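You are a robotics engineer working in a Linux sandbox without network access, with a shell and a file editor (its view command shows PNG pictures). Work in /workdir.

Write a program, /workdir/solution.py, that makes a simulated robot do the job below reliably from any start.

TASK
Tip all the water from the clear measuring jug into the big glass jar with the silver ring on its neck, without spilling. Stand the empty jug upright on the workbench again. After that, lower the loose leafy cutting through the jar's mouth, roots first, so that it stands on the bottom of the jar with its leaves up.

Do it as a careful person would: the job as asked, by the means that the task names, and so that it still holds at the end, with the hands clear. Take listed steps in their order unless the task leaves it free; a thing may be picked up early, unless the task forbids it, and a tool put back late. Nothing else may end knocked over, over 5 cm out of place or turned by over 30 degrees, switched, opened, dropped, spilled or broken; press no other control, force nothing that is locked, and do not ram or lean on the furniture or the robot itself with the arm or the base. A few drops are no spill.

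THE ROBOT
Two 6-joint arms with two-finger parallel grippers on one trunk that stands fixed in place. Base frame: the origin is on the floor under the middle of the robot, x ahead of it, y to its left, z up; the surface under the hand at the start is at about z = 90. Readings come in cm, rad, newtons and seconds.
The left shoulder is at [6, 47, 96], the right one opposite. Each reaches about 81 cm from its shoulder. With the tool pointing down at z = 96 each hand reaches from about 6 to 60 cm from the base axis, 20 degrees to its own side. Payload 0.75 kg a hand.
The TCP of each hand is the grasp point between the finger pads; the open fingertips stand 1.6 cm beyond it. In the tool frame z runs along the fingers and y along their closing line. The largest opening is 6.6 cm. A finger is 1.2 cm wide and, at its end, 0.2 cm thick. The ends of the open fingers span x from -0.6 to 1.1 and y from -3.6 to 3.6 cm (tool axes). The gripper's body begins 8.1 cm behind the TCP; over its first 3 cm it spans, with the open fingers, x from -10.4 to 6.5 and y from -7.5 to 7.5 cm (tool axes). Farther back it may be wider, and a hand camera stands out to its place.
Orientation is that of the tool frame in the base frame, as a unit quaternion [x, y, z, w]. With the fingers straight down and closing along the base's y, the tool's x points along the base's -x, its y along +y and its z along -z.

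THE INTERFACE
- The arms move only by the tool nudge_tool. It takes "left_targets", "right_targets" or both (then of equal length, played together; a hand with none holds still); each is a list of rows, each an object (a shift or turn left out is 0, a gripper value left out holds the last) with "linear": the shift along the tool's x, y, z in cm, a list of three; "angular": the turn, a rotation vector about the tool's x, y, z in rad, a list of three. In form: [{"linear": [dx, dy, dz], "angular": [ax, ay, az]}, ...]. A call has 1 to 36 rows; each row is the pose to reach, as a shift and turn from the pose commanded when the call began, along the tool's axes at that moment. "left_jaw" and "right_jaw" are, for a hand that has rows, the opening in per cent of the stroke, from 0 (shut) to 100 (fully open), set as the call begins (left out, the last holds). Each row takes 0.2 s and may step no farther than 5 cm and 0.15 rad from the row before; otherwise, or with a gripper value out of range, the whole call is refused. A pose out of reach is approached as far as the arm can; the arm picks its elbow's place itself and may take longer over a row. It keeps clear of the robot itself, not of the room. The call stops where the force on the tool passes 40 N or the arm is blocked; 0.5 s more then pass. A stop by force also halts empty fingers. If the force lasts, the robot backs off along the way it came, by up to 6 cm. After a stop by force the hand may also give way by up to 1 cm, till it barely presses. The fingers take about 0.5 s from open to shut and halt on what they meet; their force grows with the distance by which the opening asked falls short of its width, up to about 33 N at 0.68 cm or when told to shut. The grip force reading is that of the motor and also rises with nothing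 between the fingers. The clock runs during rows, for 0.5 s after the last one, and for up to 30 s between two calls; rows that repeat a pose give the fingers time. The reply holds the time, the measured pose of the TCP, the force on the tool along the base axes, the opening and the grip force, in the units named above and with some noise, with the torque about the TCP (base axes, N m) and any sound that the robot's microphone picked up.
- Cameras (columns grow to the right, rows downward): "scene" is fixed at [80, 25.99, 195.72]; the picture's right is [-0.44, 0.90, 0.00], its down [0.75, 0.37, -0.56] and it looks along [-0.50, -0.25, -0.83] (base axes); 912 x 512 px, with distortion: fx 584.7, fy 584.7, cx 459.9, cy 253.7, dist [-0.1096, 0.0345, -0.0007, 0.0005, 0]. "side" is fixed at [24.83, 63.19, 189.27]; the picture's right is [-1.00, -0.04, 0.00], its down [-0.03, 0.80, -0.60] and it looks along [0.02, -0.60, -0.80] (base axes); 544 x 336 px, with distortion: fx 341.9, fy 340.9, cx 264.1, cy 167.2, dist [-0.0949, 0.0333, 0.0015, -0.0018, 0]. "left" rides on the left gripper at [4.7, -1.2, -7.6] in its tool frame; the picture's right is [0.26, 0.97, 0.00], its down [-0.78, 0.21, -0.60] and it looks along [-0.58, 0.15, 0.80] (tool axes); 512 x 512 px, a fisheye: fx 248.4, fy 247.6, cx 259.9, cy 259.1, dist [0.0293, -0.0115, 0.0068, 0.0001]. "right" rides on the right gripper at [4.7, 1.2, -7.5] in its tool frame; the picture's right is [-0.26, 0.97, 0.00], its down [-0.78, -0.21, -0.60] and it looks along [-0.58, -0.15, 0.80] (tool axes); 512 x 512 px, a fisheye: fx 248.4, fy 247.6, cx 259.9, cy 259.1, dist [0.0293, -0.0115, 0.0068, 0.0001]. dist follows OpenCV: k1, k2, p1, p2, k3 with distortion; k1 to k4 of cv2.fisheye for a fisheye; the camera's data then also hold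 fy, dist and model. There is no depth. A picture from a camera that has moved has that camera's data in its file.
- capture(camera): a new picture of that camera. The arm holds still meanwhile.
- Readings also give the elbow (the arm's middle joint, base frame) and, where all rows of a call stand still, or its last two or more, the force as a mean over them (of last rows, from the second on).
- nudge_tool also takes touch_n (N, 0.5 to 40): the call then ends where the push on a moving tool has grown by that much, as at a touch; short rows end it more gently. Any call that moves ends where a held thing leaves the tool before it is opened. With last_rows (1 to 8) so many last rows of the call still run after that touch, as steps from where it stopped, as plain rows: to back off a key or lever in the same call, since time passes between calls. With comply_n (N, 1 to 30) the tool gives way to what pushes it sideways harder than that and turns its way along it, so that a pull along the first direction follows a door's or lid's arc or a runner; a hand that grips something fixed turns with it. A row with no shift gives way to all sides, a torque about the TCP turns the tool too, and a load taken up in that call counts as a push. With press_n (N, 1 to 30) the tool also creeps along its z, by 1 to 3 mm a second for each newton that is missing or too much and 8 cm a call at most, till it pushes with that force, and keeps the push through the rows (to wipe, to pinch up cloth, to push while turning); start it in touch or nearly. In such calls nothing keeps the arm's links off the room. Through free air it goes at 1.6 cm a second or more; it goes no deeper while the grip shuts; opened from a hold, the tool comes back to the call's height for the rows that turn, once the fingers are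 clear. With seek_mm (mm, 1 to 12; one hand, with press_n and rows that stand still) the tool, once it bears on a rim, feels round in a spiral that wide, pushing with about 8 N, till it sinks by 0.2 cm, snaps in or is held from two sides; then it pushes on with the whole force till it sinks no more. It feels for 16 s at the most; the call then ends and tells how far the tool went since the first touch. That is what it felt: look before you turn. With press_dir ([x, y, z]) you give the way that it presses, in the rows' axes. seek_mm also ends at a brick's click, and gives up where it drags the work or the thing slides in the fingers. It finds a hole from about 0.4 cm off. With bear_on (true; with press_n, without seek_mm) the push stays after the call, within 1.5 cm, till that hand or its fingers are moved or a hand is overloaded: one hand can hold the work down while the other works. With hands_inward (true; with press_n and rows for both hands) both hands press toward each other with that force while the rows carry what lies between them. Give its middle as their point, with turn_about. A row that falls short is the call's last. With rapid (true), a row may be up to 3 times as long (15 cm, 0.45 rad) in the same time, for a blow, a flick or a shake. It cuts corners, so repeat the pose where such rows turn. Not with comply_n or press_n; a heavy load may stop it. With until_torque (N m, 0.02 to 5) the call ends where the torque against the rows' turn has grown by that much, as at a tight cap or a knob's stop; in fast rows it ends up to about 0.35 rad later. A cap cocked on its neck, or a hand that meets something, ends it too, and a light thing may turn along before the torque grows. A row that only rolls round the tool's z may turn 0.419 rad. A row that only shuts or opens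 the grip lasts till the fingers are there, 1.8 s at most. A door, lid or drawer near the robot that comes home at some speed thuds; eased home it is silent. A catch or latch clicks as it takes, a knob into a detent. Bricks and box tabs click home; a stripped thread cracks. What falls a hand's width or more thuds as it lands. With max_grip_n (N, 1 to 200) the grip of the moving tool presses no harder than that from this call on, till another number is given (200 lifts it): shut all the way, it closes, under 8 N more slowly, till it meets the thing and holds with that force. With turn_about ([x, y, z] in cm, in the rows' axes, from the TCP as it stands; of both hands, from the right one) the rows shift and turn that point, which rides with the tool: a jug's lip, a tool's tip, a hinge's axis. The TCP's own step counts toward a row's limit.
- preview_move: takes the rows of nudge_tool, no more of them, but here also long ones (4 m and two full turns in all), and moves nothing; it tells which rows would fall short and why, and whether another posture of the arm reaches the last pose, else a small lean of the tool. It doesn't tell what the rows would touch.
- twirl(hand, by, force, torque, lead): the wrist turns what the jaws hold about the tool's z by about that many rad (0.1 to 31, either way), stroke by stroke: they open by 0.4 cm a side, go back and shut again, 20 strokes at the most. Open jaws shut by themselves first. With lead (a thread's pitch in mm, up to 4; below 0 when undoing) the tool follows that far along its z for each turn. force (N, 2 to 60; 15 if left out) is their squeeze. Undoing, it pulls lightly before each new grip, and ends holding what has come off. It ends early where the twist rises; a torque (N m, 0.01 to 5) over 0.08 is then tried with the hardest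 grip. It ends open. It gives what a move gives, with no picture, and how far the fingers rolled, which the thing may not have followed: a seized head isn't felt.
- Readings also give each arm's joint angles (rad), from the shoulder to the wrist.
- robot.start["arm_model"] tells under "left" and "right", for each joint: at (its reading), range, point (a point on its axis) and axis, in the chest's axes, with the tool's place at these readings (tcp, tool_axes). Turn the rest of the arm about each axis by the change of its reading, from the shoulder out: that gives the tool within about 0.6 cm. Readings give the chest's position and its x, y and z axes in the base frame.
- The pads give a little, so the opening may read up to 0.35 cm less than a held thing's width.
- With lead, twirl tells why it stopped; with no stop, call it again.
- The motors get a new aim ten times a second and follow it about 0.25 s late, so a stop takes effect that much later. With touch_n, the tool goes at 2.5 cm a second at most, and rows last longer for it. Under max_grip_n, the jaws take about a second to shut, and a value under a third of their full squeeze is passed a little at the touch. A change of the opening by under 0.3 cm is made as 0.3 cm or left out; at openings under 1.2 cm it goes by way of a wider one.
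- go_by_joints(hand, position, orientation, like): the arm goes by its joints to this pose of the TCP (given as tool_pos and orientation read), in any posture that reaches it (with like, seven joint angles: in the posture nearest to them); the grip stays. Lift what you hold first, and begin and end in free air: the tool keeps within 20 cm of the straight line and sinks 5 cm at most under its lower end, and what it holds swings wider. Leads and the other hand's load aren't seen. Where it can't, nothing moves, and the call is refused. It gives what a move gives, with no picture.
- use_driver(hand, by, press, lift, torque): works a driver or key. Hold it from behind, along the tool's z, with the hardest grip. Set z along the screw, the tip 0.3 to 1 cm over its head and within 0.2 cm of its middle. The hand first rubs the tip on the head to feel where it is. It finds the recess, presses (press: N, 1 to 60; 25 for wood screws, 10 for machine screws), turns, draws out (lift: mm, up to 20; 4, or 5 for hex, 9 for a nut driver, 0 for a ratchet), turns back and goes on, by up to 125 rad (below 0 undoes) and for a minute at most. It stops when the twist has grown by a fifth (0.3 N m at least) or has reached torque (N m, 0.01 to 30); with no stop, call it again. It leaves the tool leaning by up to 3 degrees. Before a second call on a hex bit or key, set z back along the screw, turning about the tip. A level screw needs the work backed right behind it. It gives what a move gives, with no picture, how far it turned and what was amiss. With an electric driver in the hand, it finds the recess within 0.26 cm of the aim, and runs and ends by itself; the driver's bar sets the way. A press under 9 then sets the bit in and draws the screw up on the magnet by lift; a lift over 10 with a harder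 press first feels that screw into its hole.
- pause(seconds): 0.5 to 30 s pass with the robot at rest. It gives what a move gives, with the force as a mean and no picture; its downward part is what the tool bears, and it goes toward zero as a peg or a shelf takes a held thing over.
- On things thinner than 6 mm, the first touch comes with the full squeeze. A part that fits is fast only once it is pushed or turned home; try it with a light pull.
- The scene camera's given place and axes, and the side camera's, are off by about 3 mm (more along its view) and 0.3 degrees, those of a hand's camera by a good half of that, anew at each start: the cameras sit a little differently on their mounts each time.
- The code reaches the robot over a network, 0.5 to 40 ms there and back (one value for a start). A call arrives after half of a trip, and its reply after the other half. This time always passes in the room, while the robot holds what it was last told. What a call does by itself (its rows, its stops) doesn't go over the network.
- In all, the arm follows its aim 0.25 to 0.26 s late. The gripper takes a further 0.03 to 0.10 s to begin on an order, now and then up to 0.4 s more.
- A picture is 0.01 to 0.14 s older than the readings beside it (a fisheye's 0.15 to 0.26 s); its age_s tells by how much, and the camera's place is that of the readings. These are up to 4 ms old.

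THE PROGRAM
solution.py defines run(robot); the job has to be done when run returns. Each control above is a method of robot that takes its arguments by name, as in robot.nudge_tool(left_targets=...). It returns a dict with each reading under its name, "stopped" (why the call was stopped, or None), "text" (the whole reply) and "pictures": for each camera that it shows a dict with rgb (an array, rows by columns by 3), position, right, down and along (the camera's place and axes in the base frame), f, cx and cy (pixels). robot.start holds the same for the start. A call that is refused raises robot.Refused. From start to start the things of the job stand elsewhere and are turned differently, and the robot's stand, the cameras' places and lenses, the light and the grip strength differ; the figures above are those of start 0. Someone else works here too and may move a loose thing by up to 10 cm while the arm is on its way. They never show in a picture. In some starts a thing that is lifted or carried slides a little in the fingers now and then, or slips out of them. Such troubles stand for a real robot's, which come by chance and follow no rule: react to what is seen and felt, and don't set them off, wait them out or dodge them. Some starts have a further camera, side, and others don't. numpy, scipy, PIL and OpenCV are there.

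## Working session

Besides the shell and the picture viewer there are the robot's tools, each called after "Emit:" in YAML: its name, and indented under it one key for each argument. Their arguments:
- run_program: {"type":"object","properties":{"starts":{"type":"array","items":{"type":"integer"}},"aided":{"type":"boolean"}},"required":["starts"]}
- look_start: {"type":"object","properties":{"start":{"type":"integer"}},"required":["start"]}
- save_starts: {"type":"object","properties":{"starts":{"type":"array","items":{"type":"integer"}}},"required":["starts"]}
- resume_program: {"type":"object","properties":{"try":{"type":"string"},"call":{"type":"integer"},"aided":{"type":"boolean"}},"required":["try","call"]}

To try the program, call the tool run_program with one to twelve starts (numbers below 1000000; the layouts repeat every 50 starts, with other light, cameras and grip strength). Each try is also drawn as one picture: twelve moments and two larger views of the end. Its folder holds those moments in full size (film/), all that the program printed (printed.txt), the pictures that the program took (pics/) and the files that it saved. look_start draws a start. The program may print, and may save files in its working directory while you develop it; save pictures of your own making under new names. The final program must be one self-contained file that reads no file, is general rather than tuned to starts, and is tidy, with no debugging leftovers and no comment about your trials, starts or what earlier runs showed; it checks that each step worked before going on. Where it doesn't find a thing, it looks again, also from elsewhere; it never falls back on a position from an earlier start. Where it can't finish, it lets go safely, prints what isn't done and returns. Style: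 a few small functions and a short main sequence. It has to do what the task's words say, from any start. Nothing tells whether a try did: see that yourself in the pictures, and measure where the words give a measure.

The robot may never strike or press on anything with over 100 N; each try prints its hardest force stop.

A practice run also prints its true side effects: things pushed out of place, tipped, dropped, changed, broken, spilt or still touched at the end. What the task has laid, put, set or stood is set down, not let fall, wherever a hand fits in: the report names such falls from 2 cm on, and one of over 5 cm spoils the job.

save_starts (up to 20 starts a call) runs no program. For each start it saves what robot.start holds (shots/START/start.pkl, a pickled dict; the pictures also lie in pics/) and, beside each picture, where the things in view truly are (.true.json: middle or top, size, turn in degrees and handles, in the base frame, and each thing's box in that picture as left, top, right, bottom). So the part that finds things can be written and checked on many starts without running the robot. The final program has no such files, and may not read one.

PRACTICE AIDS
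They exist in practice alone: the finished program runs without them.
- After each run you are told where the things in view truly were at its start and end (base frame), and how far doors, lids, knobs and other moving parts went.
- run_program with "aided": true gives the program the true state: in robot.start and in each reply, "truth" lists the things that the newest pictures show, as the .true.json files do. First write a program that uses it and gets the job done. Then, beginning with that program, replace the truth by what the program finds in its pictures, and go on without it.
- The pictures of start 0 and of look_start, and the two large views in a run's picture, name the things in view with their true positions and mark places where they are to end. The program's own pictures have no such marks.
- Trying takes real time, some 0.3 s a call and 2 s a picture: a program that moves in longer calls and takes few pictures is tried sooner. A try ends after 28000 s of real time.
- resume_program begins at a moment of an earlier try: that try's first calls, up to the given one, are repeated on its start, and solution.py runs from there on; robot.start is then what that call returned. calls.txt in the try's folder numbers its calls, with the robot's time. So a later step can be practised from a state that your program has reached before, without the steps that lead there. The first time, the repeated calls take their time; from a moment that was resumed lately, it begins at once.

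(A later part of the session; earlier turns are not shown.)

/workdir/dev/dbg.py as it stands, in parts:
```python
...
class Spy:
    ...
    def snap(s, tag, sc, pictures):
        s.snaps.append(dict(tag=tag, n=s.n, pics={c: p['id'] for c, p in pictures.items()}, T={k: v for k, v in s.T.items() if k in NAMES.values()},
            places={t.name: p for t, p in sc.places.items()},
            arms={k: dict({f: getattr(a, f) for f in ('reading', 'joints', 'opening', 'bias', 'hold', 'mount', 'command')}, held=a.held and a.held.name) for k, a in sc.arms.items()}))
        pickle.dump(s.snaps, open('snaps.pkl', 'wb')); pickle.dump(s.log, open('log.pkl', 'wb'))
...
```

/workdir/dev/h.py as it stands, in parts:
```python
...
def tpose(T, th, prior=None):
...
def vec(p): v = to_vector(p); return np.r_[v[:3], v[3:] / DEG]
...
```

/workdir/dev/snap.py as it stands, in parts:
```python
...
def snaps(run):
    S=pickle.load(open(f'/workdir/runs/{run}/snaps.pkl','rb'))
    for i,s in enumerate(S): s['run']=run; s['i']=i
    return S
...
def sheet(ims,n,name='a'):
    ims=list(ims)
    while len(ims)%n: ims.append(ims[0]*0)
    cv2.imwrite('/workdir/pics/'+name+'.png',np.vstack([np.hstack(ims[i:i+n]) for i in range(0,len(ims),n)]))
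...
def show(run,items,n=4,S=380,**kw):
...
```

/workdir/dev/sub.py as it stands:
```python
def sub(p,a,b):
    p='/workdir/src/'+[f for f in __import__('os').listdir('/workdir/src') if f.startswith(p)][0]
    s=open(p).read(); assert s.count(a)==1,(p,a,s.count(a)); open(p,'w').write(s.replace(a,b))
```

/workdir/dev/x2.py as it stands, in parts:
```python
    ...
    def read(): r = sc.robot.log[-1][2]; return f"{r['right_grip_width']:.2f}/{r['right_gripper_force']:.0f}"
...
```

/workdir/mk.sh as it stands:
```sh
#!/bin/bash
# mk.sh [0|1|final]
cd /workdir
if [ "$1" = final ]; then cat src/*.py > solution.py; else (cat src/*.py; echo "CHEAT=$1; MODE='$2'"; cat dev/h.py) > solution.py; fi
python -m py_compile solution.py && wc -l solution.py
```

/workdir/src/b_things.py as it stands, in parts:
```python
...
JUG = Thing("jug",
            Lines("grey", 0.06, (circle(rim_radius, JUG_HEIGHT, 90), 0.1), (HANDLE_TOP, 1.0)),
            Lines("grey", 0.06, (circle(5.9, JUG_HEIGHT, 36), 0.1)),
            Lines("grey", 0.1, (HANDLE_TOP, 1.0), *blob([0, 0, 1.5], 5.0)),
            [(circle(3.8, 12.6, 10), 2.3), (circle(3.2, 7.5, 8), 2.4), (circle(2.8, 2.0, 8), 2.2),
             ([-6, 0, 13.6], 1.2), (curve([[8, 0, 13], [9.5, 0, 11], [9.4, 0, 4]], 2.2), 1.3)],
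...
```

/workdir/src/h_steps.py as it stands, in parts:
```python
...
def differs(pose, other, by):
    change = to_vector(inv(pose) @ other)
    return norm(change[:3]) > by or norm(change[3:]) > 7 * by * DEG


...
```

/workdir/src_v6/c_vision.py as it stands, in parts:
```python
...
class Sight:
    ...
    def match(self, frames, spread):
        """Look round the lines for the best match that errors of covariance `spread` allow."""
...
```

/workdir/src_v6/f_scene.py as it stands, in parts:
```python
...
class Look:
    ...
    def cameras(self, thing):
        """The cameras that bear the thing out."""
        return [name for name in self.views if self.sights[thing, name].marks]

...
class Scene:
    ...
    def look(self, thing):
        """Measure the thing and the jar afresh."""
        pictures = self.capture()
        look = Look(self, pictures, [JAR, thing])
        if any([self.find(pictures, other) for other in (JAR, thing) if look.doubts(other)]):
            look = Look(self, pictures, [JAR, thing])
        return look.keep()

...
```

```bash
cd /workdir && cat > dev/lc.py <<'EOF'
import sys,re
# lc.py run first last : compact raw log
L=open(f'/workdir/runs/{sys.argv[1]}/log.txt').read().split('\n')
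a,b=int(sys.argv[2]),int(sys.argv[3]); on=a==0; prev=None
for l in L:
    m=re.match(r'(\d+) n',l)
    if m: on=a<=int(m[1])<=b
    if not on: continue
    l=re.sub(r' b \[.*','',l); l=re.sub(r'(\.\d)\d+(?![\d*])',r'\1',l); l=re.sub(r' t\d+|array|measuring |pothos |big mason ','',l); l=re.sub(r'\s+',' ',l).replace('[ ','[').replace(' ]',']').replace('0.','.')
    l=re.sub(r'jar/\w:\S+ ','',l) if len(sys.argv)<5 else l
    print(l[:200])
EOF
python dev/lc.py 024_start55 0 12; echo; python dev/lc.py 024_start58 0 14;  echo; grep "plan\|FAKE\|release" runs/024_start51/log.txt | cut -c1-110
```

```text
0 n8 pour>survey ev 5.3 | err [.1 -.0 . .9] jar [.1 -.0]
0 n8 pour>survey jug/s:.96*.7 jug/l:.68*1.0 jug/r:.57*1.0 ev 3.1 | err [.0 .0 -.0 .1] jar [-.0 -.1]
0 n8 pour>survey cut/s:.89*1.0 cut/l:.78*1.0 cut/r:.98*1.0 ev 5.0 | err [.0 -.1 -.0 -.3] jar [.0 .0]
 !! FAKE jug [-1.8 -7.4]
 plan jug .7 ('left', ([9.5, -.6, 9.7]), 25, 168)
1 n14 pour>fetch>fetch>grip jug/s:.92*.7 jug/l:.64*.7 jug/r:.60*1.0 ev 2.2 | err [-.0 -.2 -.0 -.4] jar [.1 .1]
1 n14 pour>fetch>fetch>grip jug/s:.95*.7 jug/l:.62*.7 jug/r:.61*1.0 ev 2.2 | err [-.0 .1 -.0 .] jar [.0 -.2]
2 n19 let_go ev 3.3 | err [.1 -.3 -. .0] jar [.1 -.3]
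2 n19 let_go jug/s:.92*.7 jug/l:.70*.7 jug/r:.59*1.0 ev 2.2 | err [-.0 .2 -.0 -.3] jar [-.0 -.3]
2 n19 let_go cut/s:.89*1.0 cut/l:.21*.9 cut/r:1.00*1.0 ev 3.7 | err [-.0 -.0 .0 -.4] jar [.1 -.1]
3 n24 pour>survey ev 5.3 | err [.2 -.1 . .7] jar [.2 -.1]
3 n24 pour>survey jug/s:.97*.7 jug/l:.58*.9 jug/r:.56*1.0 ev 2.9 | err [-.0 -. -.0 -.0] jar [.1 -.1]
3 n24 pour>survey cut/s:.89*1.0 cut/l:.65*.8 cut/r:.98*1.0 ev 4.5 | err [.0 -.1 -.0 -.2] jar [.1 .0]
 plan jug .9 ('left', ([9.5, -.6, 9.7]), 15, 162)
4 n30 pour>fetch>fetch>grip jug/s:.98*.7 jug/l:.42*.7 jug/r:.57*1.0 ev 1.8 | err [-.1 .1 -.1 -.2] jar [.1 -.2]
5 n35 let_go ev 3.3 | err [.1 -.3 -. -.2] jar [.1 -.3]
5 n35 let_go jug/s:.93*.7 jug/l:.54*.7 jug/r:.57*1.0 ev 2.2 | err [.0 .2 -.1 -.2] jar [-.0 -.3]
5 n35 let_go cut/s:.89*1.0 cut/l:.17*1.0 cut/r:.98*1.0 ev 3.7 | err [-.0 -.0 .0 -.0] jar [.0 -.0]
6 n40 pour>survey ev 5.3 | err [.1 -.2 . -.2] jar [.1 -.2]
6 n40 pour>survey jug/s:.97*.7 jug/l:.60*.9 jug/r:.58*1.0 ev 2.9 | err [-.0 .0 -.0 -.1] jar [.1 -.1]
6 n40 pour>survey cut/s:.89*1.0 cut/l:.62*.8 cut/r:.99*1.0 ev 4.4 | err [.0 -.1 -.0 -.1] jar [.1 -.0]
 plan jug .8 ('left', ([9.5, -.6, 9.7]), 10, 162)
7 n46 pour>fetch>fetch>grip jug/s:.94*.7 jug/l:.49*.6 jug/r:.63*1.0 ev 2.0 | err [-.0 .0 -.0 .1] jar [.0 -.2]
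8 n52 pour>fetch>fetch>grip jug/s:.93*.7 jug/l:.62*.4 jug/r:.60*1.0 ev 2.0 | err [-.1 .4 -.1 -.1] jar [.0 -.5]
9 n58 pour>fetch>fetch>grip jug/s:.90*.7 jug/l:.69*.4 jug/r:.54*1.0 ev 1.9 | err [.0 .4 -.1 -.1] jar [-.0 -.5]
10 n64 pour>fetch>fetch>grip jug/s:.93*.7 jug/l:.74*.3 jug/r:.64*1.0 ev 2.0 | err [.0 .1 -.0 -.2] jar [-.0 -.1]
11 n71 pour>fetch>fetch jug/s:.97*.6 jug/l:.70*.2 jug/r:.60*.9 ev 1.7 | tilt 5 true [14.5 23.0 17.6] err [.0 .1 -.0] was [-.1 .3 .4] rot [2. 1. -.] w .8
 !! FAKE jar [-4.3 .1]
 plan jug 1.0 ('left', ([9.8, -.4, 1.0]), 9, 170)
12 n77 pour>fetch>fetch jug/s:.96*.6 jug/l:.75*.3 jug/r:.71*1.0 ev 2.3 | tilt 5 true [14.5 23.2 18.0] err [-.0 -.1 -.4] was [-.3 -.5 -.0] rot [-. 1. .] w .8
 plan jug .9 ('left', ([9.8, -.0, 9.7]), 12, 162)

0 n8 pour>survey ev 5.8 | err [-.7 -.3 -.0 -.2] jar [-.7 -.3]
0 n8 pour>survey jug/s:.79*1.0 jug/l:.90*1.0 jug/r:.87*1.0 ev 3.7 | err [.2 -.0 .0 .0] jar [-.3 -.2]
0 n8 pour>survey cut/s:.92*1.0 cut/l:.75*1.0 cut/r:1.00*1.0 ev 4.5 | err [-.3 .3 -.0 -.5] jar [-.3 -.2]
 !! FAKE jug [3.5 3.5]
 plan jug .0 ('left', ([9.5 , -.6 , 9.0]), 45, -161)
1 n14 pour>fetch>fetch>grip jug/s:.70*1.0 jug/l:.65*.6 jug/r:.79*.9 ev 2.0 | err [1.2 .2 -.0 4.9] jar [-.6 -.9]
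2 n19 let_go ev 4.0 | err [-.6 -.6 -. -.1] jar [-.6 -.6]
2 n19 let_go jug/s:.82*1.0 jug/l:.82*.6 jug/r:.85*.9 ev 2.7 | err [.4 -.1 .0 .4] jar [-.6 -.3]
2 n19 let_go cut/s:.91*1.0 cut/r:1.00*1.0 ev 3.2 | err [-.4 .4 -.0 -.5] jar [-.5 -.5]
3 n24 pour>survey ev 4.6 | err [-.5 -.5 -. -.0] jar [-.5 -.5]
3 n24 pour>survey jug/s:.80*1.0 jug/l:.87*1.0 jug/r:.84*1.0 ev 3.8 | err [.2 .0 -.0 -.0] jar [-.3 -.3]
3 n24 pour>survey cut/s:.91*1.0 cut/l:.86*.5 cut/r:1.00*1.0 ev 3.9 | err [-.4 .2 -.0 -.4] jar [-.3 -.3]
 plan jug .1 ('left', ([9.5 , -.6 , 9.2]), 40, -166)
4 n30 pour>fetch>fetch>grip jug/s:.84*1.0 jug/l:.78*.6 jug/r:.82*.9 ev 2.6 | err [.4 .3 .0 .7] jar [-.3 -.7]
5 n37 pour>fetch>fetch>grip jug/s:.73*1.0 jug/l:.82*.6 jug/r:.86*.9 ev 2.6 | err [.4 .2 .0 3.6] jar [-.3 -.5]
6 n43 pour>fetch>fetch>grip jug/s:.82*1.0 jug/l:.81*.5 jug/r:.87*.9 ev 2.8 | err [.4 .2 .0 .4] jar [-.5 -.7]
7 n50 pour>fetch>fetch>grip jug/s:.82*1.0 jug/l:.83*.4 jug/r:.84*.9 ev 2.6 | err [.4 .0 -. 3.2] jar [-.5 -.6]
8 n57 pour>fetch>fetch jug/s:.79*.7 jug/l:.81*.3 jug/r:.70*.8 ev 1.6 | tilt 7 true [11.2 46.8 15.9] err [.4 1.0 1.2] was [.7 -.5 2.7] rot [2. -. -.] w .9
 !! FAKE jar [-8.6 -2.8]
 plan jug .7 ('left', ([9.2, -.6, 9.4]), 40, -156)
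9 n64 pour>fetch>fetch ev 4.0 | err [-.5 -.4 .0 -.0] jar [-.5 -.4]
9 n64 pour>fetch>fetch jug/s:.76*.7 jug/l:.62*.3 jug/r:.82*.7 ev 1.8 | tilt 6 true [11.2 47. 16.3] err [.0 .2 -.5] was [.1 .3 1.2] rot [-2. -2. 1.] w .9
 plan jug .4 ('left', ([9.3, -.7, 9.9]), 39, -171)
10 n70 pour>fetch>fetch jug/s:.84*.7 jug/l:.81*.3 jug/r:.91*.7 ev 2.0 | tilt 7 true [11.4 46.7 16.4] err [-.5 .6 -.7] was [-.2 .7 -.6] rot [1. -1. 3.] w .9
11 n75 pour>fetch>fetch jug/s:.82*.8 jug/l:.81*.3 jug/r:.85*1.0 ev 2.7 | tilt 5 true [-13.7 21.2 2.0] err [.0 -.4 -.0] was [.6 1.3 .8] rot [-4. . -.] w .9
12 n82 let_go>put_back jug/s:.78*.9 jug/l:.77*.3 jug/r:.89*.6 ev 2.1 | tilt 3 true [11.5 48.3 18.0] err [-.7 .6 -1.3] was [-.1 -1.0 -1.6] rot [2. -2. 2.] w .9
 release jug est z -.4 true .2 tilt 2 Fz [5.9, -5.5, 1.5, 3.1, -1.9, 4.8, 5.0, 4.1, 5.2, 5.4]
 !! moved 90 jug [33.3, 34.0, 97.8] -147.0 -> [33.5, 34.1, 97.2] -144.0 tilt 0
13 n101 let_go ev 4.0 | err [-.5 -.6 . .3] jar [-.5 -.6]
13 n101 let_go jug/s:.82*1.0 jug/l:.58*.7 jug/r:.88*.8 ev 2.6 | err [.4 .0 .0 .1] jar [-.3 -.5]
14 n108 pour>survey ev 4.0 | err [-.6 -.5 . .2] jar [-.6 -.5]
14 n108 pour>survey jug/s:.82*1.0 jug/l:.71*1.0 jug/r:.81*.9 ev 3.7 | err [-.1 .1 .0 -.1] jar [.0 -.1]
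14 n108 pour>survey cut/s:.92*1.0 cut/r:1.00*1.0 ev 3.2 | err [-.3 .2 -.0 -.5] jar [-.3 -.4]
 plan jug .2 ('left', ([9.5 , -.6 , 9.4]), 35, -176)

  !! FAKE jug [0.79 5.23]
  plan jug 0.06 ('left', array([ 9.5, -0.6,  9.7]), 5, -172)
  plan jug 0.05 ('left', array([ 9.5, -0.6,  9.7]), 5, -171)
  plan jug 0.06 ('left', array([ 9.1,  0. , 12.4]), 90, 154)
  release jug est z 0.05 true 0.0 tilt 0 Fz [4.9, 5.6, 5.1, 6.1, 3.4, 4.9, 0.8, -7.4, -4.6]
  plan jug 0.45 ('right', array([9.5 , 0.6 , 9.44]), 35, 150)
  !! FAKE jar [-3.08  9.46]
  plan jug 0.58 ('right', array([9.64, 0.38, 9.33]), 34, 155)
  plan jug 0.57 ('right', array([9.66, 0.45, 9.49]), 34, 147)
  release jug est z -0.16 true -0.29999999999999716 tilt 3 Fz [0.3, 1.2, 1.0, 1.7, 2.7, -0.6, -2.8, -2.5, 0.1,
27 n223 t426 plant>survey jar/s:1.00*1.0 jar/l:0.96*1.0 jar/r:0.00*0.1 ev 3.8 | err [ 0.28 -0.62  0.01  2.39] 
27 n223 t426 plant>survey jar/s:1.00*1.0 jar/l:0.95*1.0 jar/r:0.00*0.2 cut/s:0.98*0.9 cut/l:0.86*0.9 cut/r:0.9
  !! FAKE cutting [-3.08  9.46]
  plan cutting 0.44 ('right', array([ 0.91, -0.78, 21.03]), 2, -106)
28 n229 t448 plant>fetch>fetch>grip jar/s:1.00*1.0 jar/l:0.98*1.0 jar/r:0.07*0.8 cut/s:0.98*0.9 cut/l:0.89*0.9
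28 n229 t448 plant>fetch>fetch>grip jar/s:1.00*1.0 jar/l:0.98*1.0 jar/r:0.06*0.8 cut/s:0.98*0.9 cut/l:0.89*0.9
30 n239 t495 plant>survey jar/s:1.00*1.0 jar/l:0.99*1.0 jar/r:0.51*0.5 ev 4.3 | err [ 0.2  -0.64  0.01  1.17] 
30 n239 t495 plant>survey jar/s:1.00*1.0 jar/l:0.99*1.0 jar/r:0.17*0.7 cut/s:1.00*0.9 cut/l:0.88*0.9 cut/r:0.9
  plan cutting 0.41 ('right', array([ 0.83, -1.03, 21.03]), 2, -89)
31 n245 t518 plant>fetch>fetch>grip jar/s:1.00*1.0 jar/l:0.95*1.0 jar/r:0.56*0.8 cut/s:0.98*0.9 cut/l:0.87*0.9
32 n251 t523 plant>fetch>fetch>grip jar/s:1.00*1.0 jar/l:0.97*1.0 jar/r:0.57*0.8 cut/s:0.98*0.9 cut/l:0.90*0.9
33 n256 t526 plant>fetch>fetch>grip jar/s:1.00*1.0 jar/l:0.94*1.0 jar/r:0.60*0.8 cut/s:0.98*0.9 cut/l:0.91*0.9
34 n265 t535 plant>fetch>fetch>grip jar/s:1.00*1.0 jar/l:0.94*1.0 jar/r:0.57*0.8 cut/s:0.98*0.9 cut/l:0.94*0.9
35 n273 t543 plant>fetch>fetch jar/s:1.00*1.0 jar/l:0.94*1.0 jar/r:0.55*0.8 cut/s:0.99*0.9 cut/l:0.96*0.9 cut/
  !! FAKE jar [-1.73  5.67]
  plan cutting 0.99 ('right', array([ 0.59, -0.9 , 20.67]), 3, -95)
36 n279 t552 plant>fetch>fetch jar/s:1.00*1.0 jar/l:0.97*0.9 jar/r:0.62*0.8 ev 4.3 | err [-0.47 -0.57  0.04  3
36 n279 t552 plant>fetch>fetch jar/s:1.00*1.0 jar/l:0.95*0.9 jar/r:0.45*0.8 cut/s:0.99*0.9 cut/l:0.98*0.8 cut/
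  plan cutting 0.99 ('right', array([ 0.58, -0.91, 20.76]), 3, -95)
37 n285 t561 plant>fetch>fetch jar/s:1.00*1.0 jar/l:1.00*1.0 jar/r:0.42*0.8 cut/s:0.98*0.9 cut/l:0.97*0.5 cut/
38 n290 t567 plant>fetch>fetch jar/s:1.00*1.0 jar/l:1.00*1.0 cut/s:0.86*0.9 cut/l:0.88*0.9 cut/r:1.00*0.4 ev 3
39 n295 t571 plant>fetch>fetch jar/s:0.94*1.0 jar/l:0.94*1.0 cut/s:0.96*0.8 cut/l:0.99*0.9 cut/r:1.00*0.4 ev 3
40 n299 t573 plant jar/s:0.93*1.0 jar/l:0.98*1.0 cut/s:0.96*0.9 cut/l:0.99*0.9 cut/r:1.00*0.4 ev 3.4 | tilt 2 
41 n306 t578 plant jar/s:0.92*1.0 jar/l:0.97*1.0 cut/s:0.96*0.8 cut/l:0.99*0.9 cut/r:1.00*0.4 ev 3.4 | tilt 0 
42 n313 t584 plant jar/s:0.93*1.0 jar/l:0.92*1.0 cut/s:0.98*0.8 cut/l:0.99*1.0 cut/r:1.00*0.4 ev 3.6 | tilt 0 
43 n319 t589 plant jar/s:0.96*1.0 jar/l:0.96*1.0 cut/s:0.98*0.8 cut/l:0.97*1.0 cut/r:1.00*0.4 ev 3.6 | tilt 1 
44 n324 t592 plant jar/s:0.96*1.0 jar/l:1.00*1.0 cut/s:0.97*0.8 cut/l:0.98*1.0 cut/r:1.00*0.4 ev 3.5 | tilt 0 
45 n329 t597 plant jar/s:1.00*1.0 jar/l:0.98*1.0 jar/r:0.00*0.1 cut/s:0.81*0.8 cut/l:0.75*0.9 cut/r:1.00*0.4 e
  release cutting est z 0.23 true 0.4000000000000057 tilt 1 Fz [5.3, -3.6, -2.5, 6.5, 5.3, 4.6, 3.6, 6.5, 5.1,
46 n352 t622 plant jar/s:1.00*1.0 jar/l:0.98*1.0 jar/r:0.09*0.8 cut/s:0.74*0.8 cut/l:0.62*0.9 cut/r:0.77*0.6 e
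```

```bash
cd /workdir && cat > /tmp/a.py <<'EOF'
exec(open('/workdir/dev/snap.py').read())
S=snaps('024_start58')
for s in S[7:14]:
    a=s['arms']['left']
    if a['hold'] is not None: print(s['i'],vec(inv(a['hold']))[:3],a['opening'],vec(a['bias']), 'true grasp', (inv(tpose(s['T'],JUG,a['reading']@a['bias']@a['hold']))@a['reading']@a['bias'])[:3,3])
a=show('024_start58',[(8,JUG,'l'),(10,JUG,'l'),(11,JUG,'l'),(12,JUG,'l')],S=380)
b=show('024_start55',[(4,JUG,'slr'),(8,JUG,'l')],S=380)
sheet(a+b,4)
EOF
python /tmp/a.py
```

```text
8 [ 9.4  -0.28  9.3 ] 0.93 [ 0.45 -0.09 -0.93  1.37  0.36  3.38] true grasp [ 9.79 -1.91 10.6 ]
9 [ 9.28 -0.61  9.46] 0.93 [-0.3   0.19 -0.04 -0.5  -1.86 -0.67] true grasp [ 9.69 -0.62 10.7 ]
10 [ 9.33 -0.72  9.98] 0.93 [ 0.27 -0.06  0.34  1.08 -0.53  0.4 ] true grasp [ 9.87 -0.83  9.94]
11 [ 9.34 -1.29 10.77] 0.95 [-0.02 -0.31  0.12  1.71 -1.29  0.32] true grasp [ 8.55 -0.33 11.16]
12 [ 9.23 -1.54 11.13] 0.95 [ 0.17 -1.28 -0.17  6.18 -0.57  1.04] true grasp [11.21 -1.19 10.24]
13 [ 9.27 -1.51 11.09] 2.05 [ 0.29 -0.88 -0.42  4.49  0.6  -0.2 ] true grasp [10.1  -7.1  15.12]
```

View /workdir/pics/a.png

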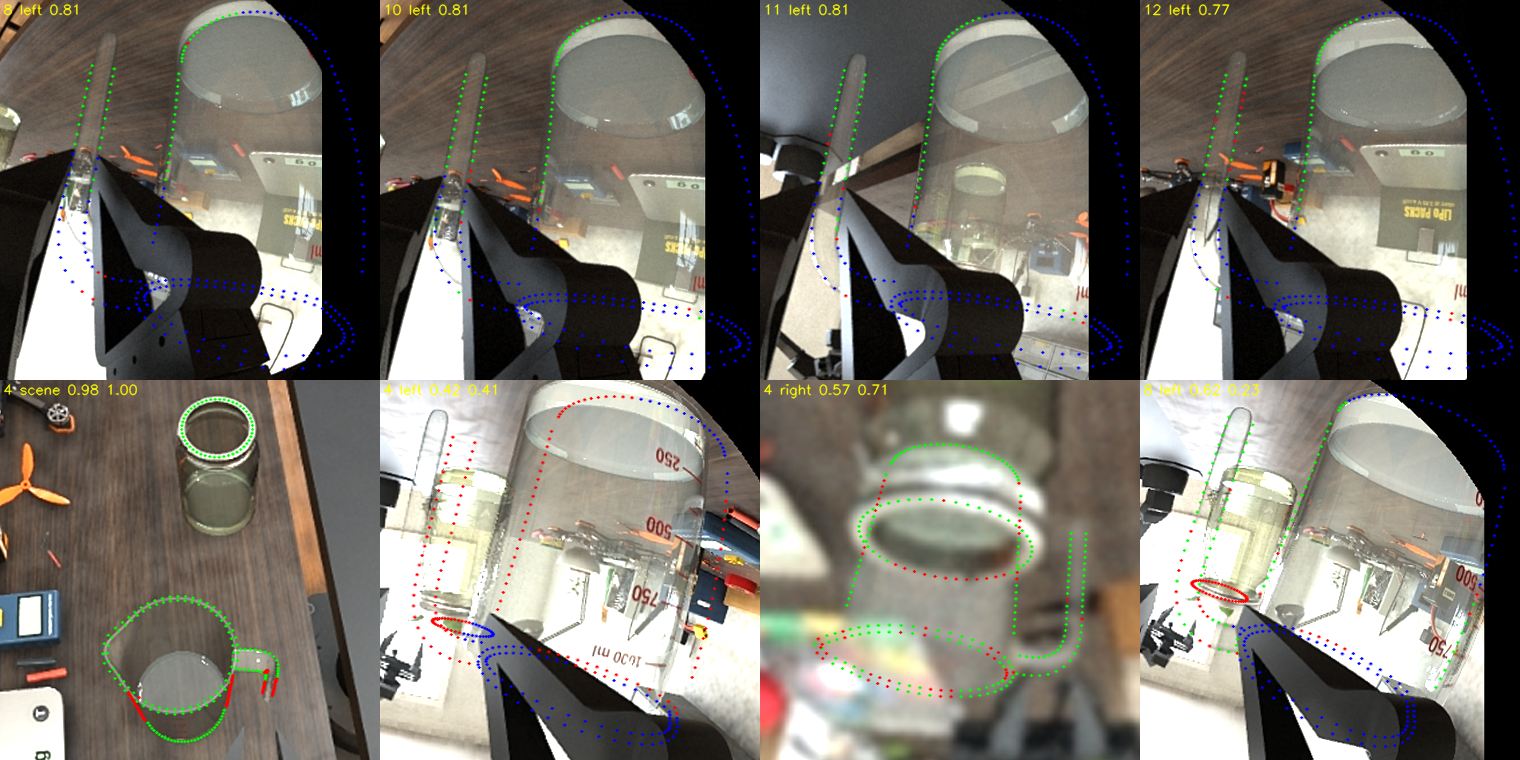

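```bash
cd /workdir && cat > /tmp/e.py <<'EOF'
import sys; sys.path.insert(0,'/workdir/dev')
from sub import sub
sub('h','''        if arm.side not in scene.look(thing).cameras(thing) or differs(scene.places[thing], plan.way[0], 2.2):
''','''        cameras = scene.look(thing).cameras(thing)
        seen = arm.side in cameras or (distance > 3 and cameras)
        if not seen or differs(scene.places[thing], plan.way[0], 2.2):
''')
sub('h','''    for _ in range(4):
        if succeeds''','''    for _ in range(5):
        if succeeds''')
EOF
python /tmp/e.py; ./mk.sh 0
```

```text
1289 solution.py
```

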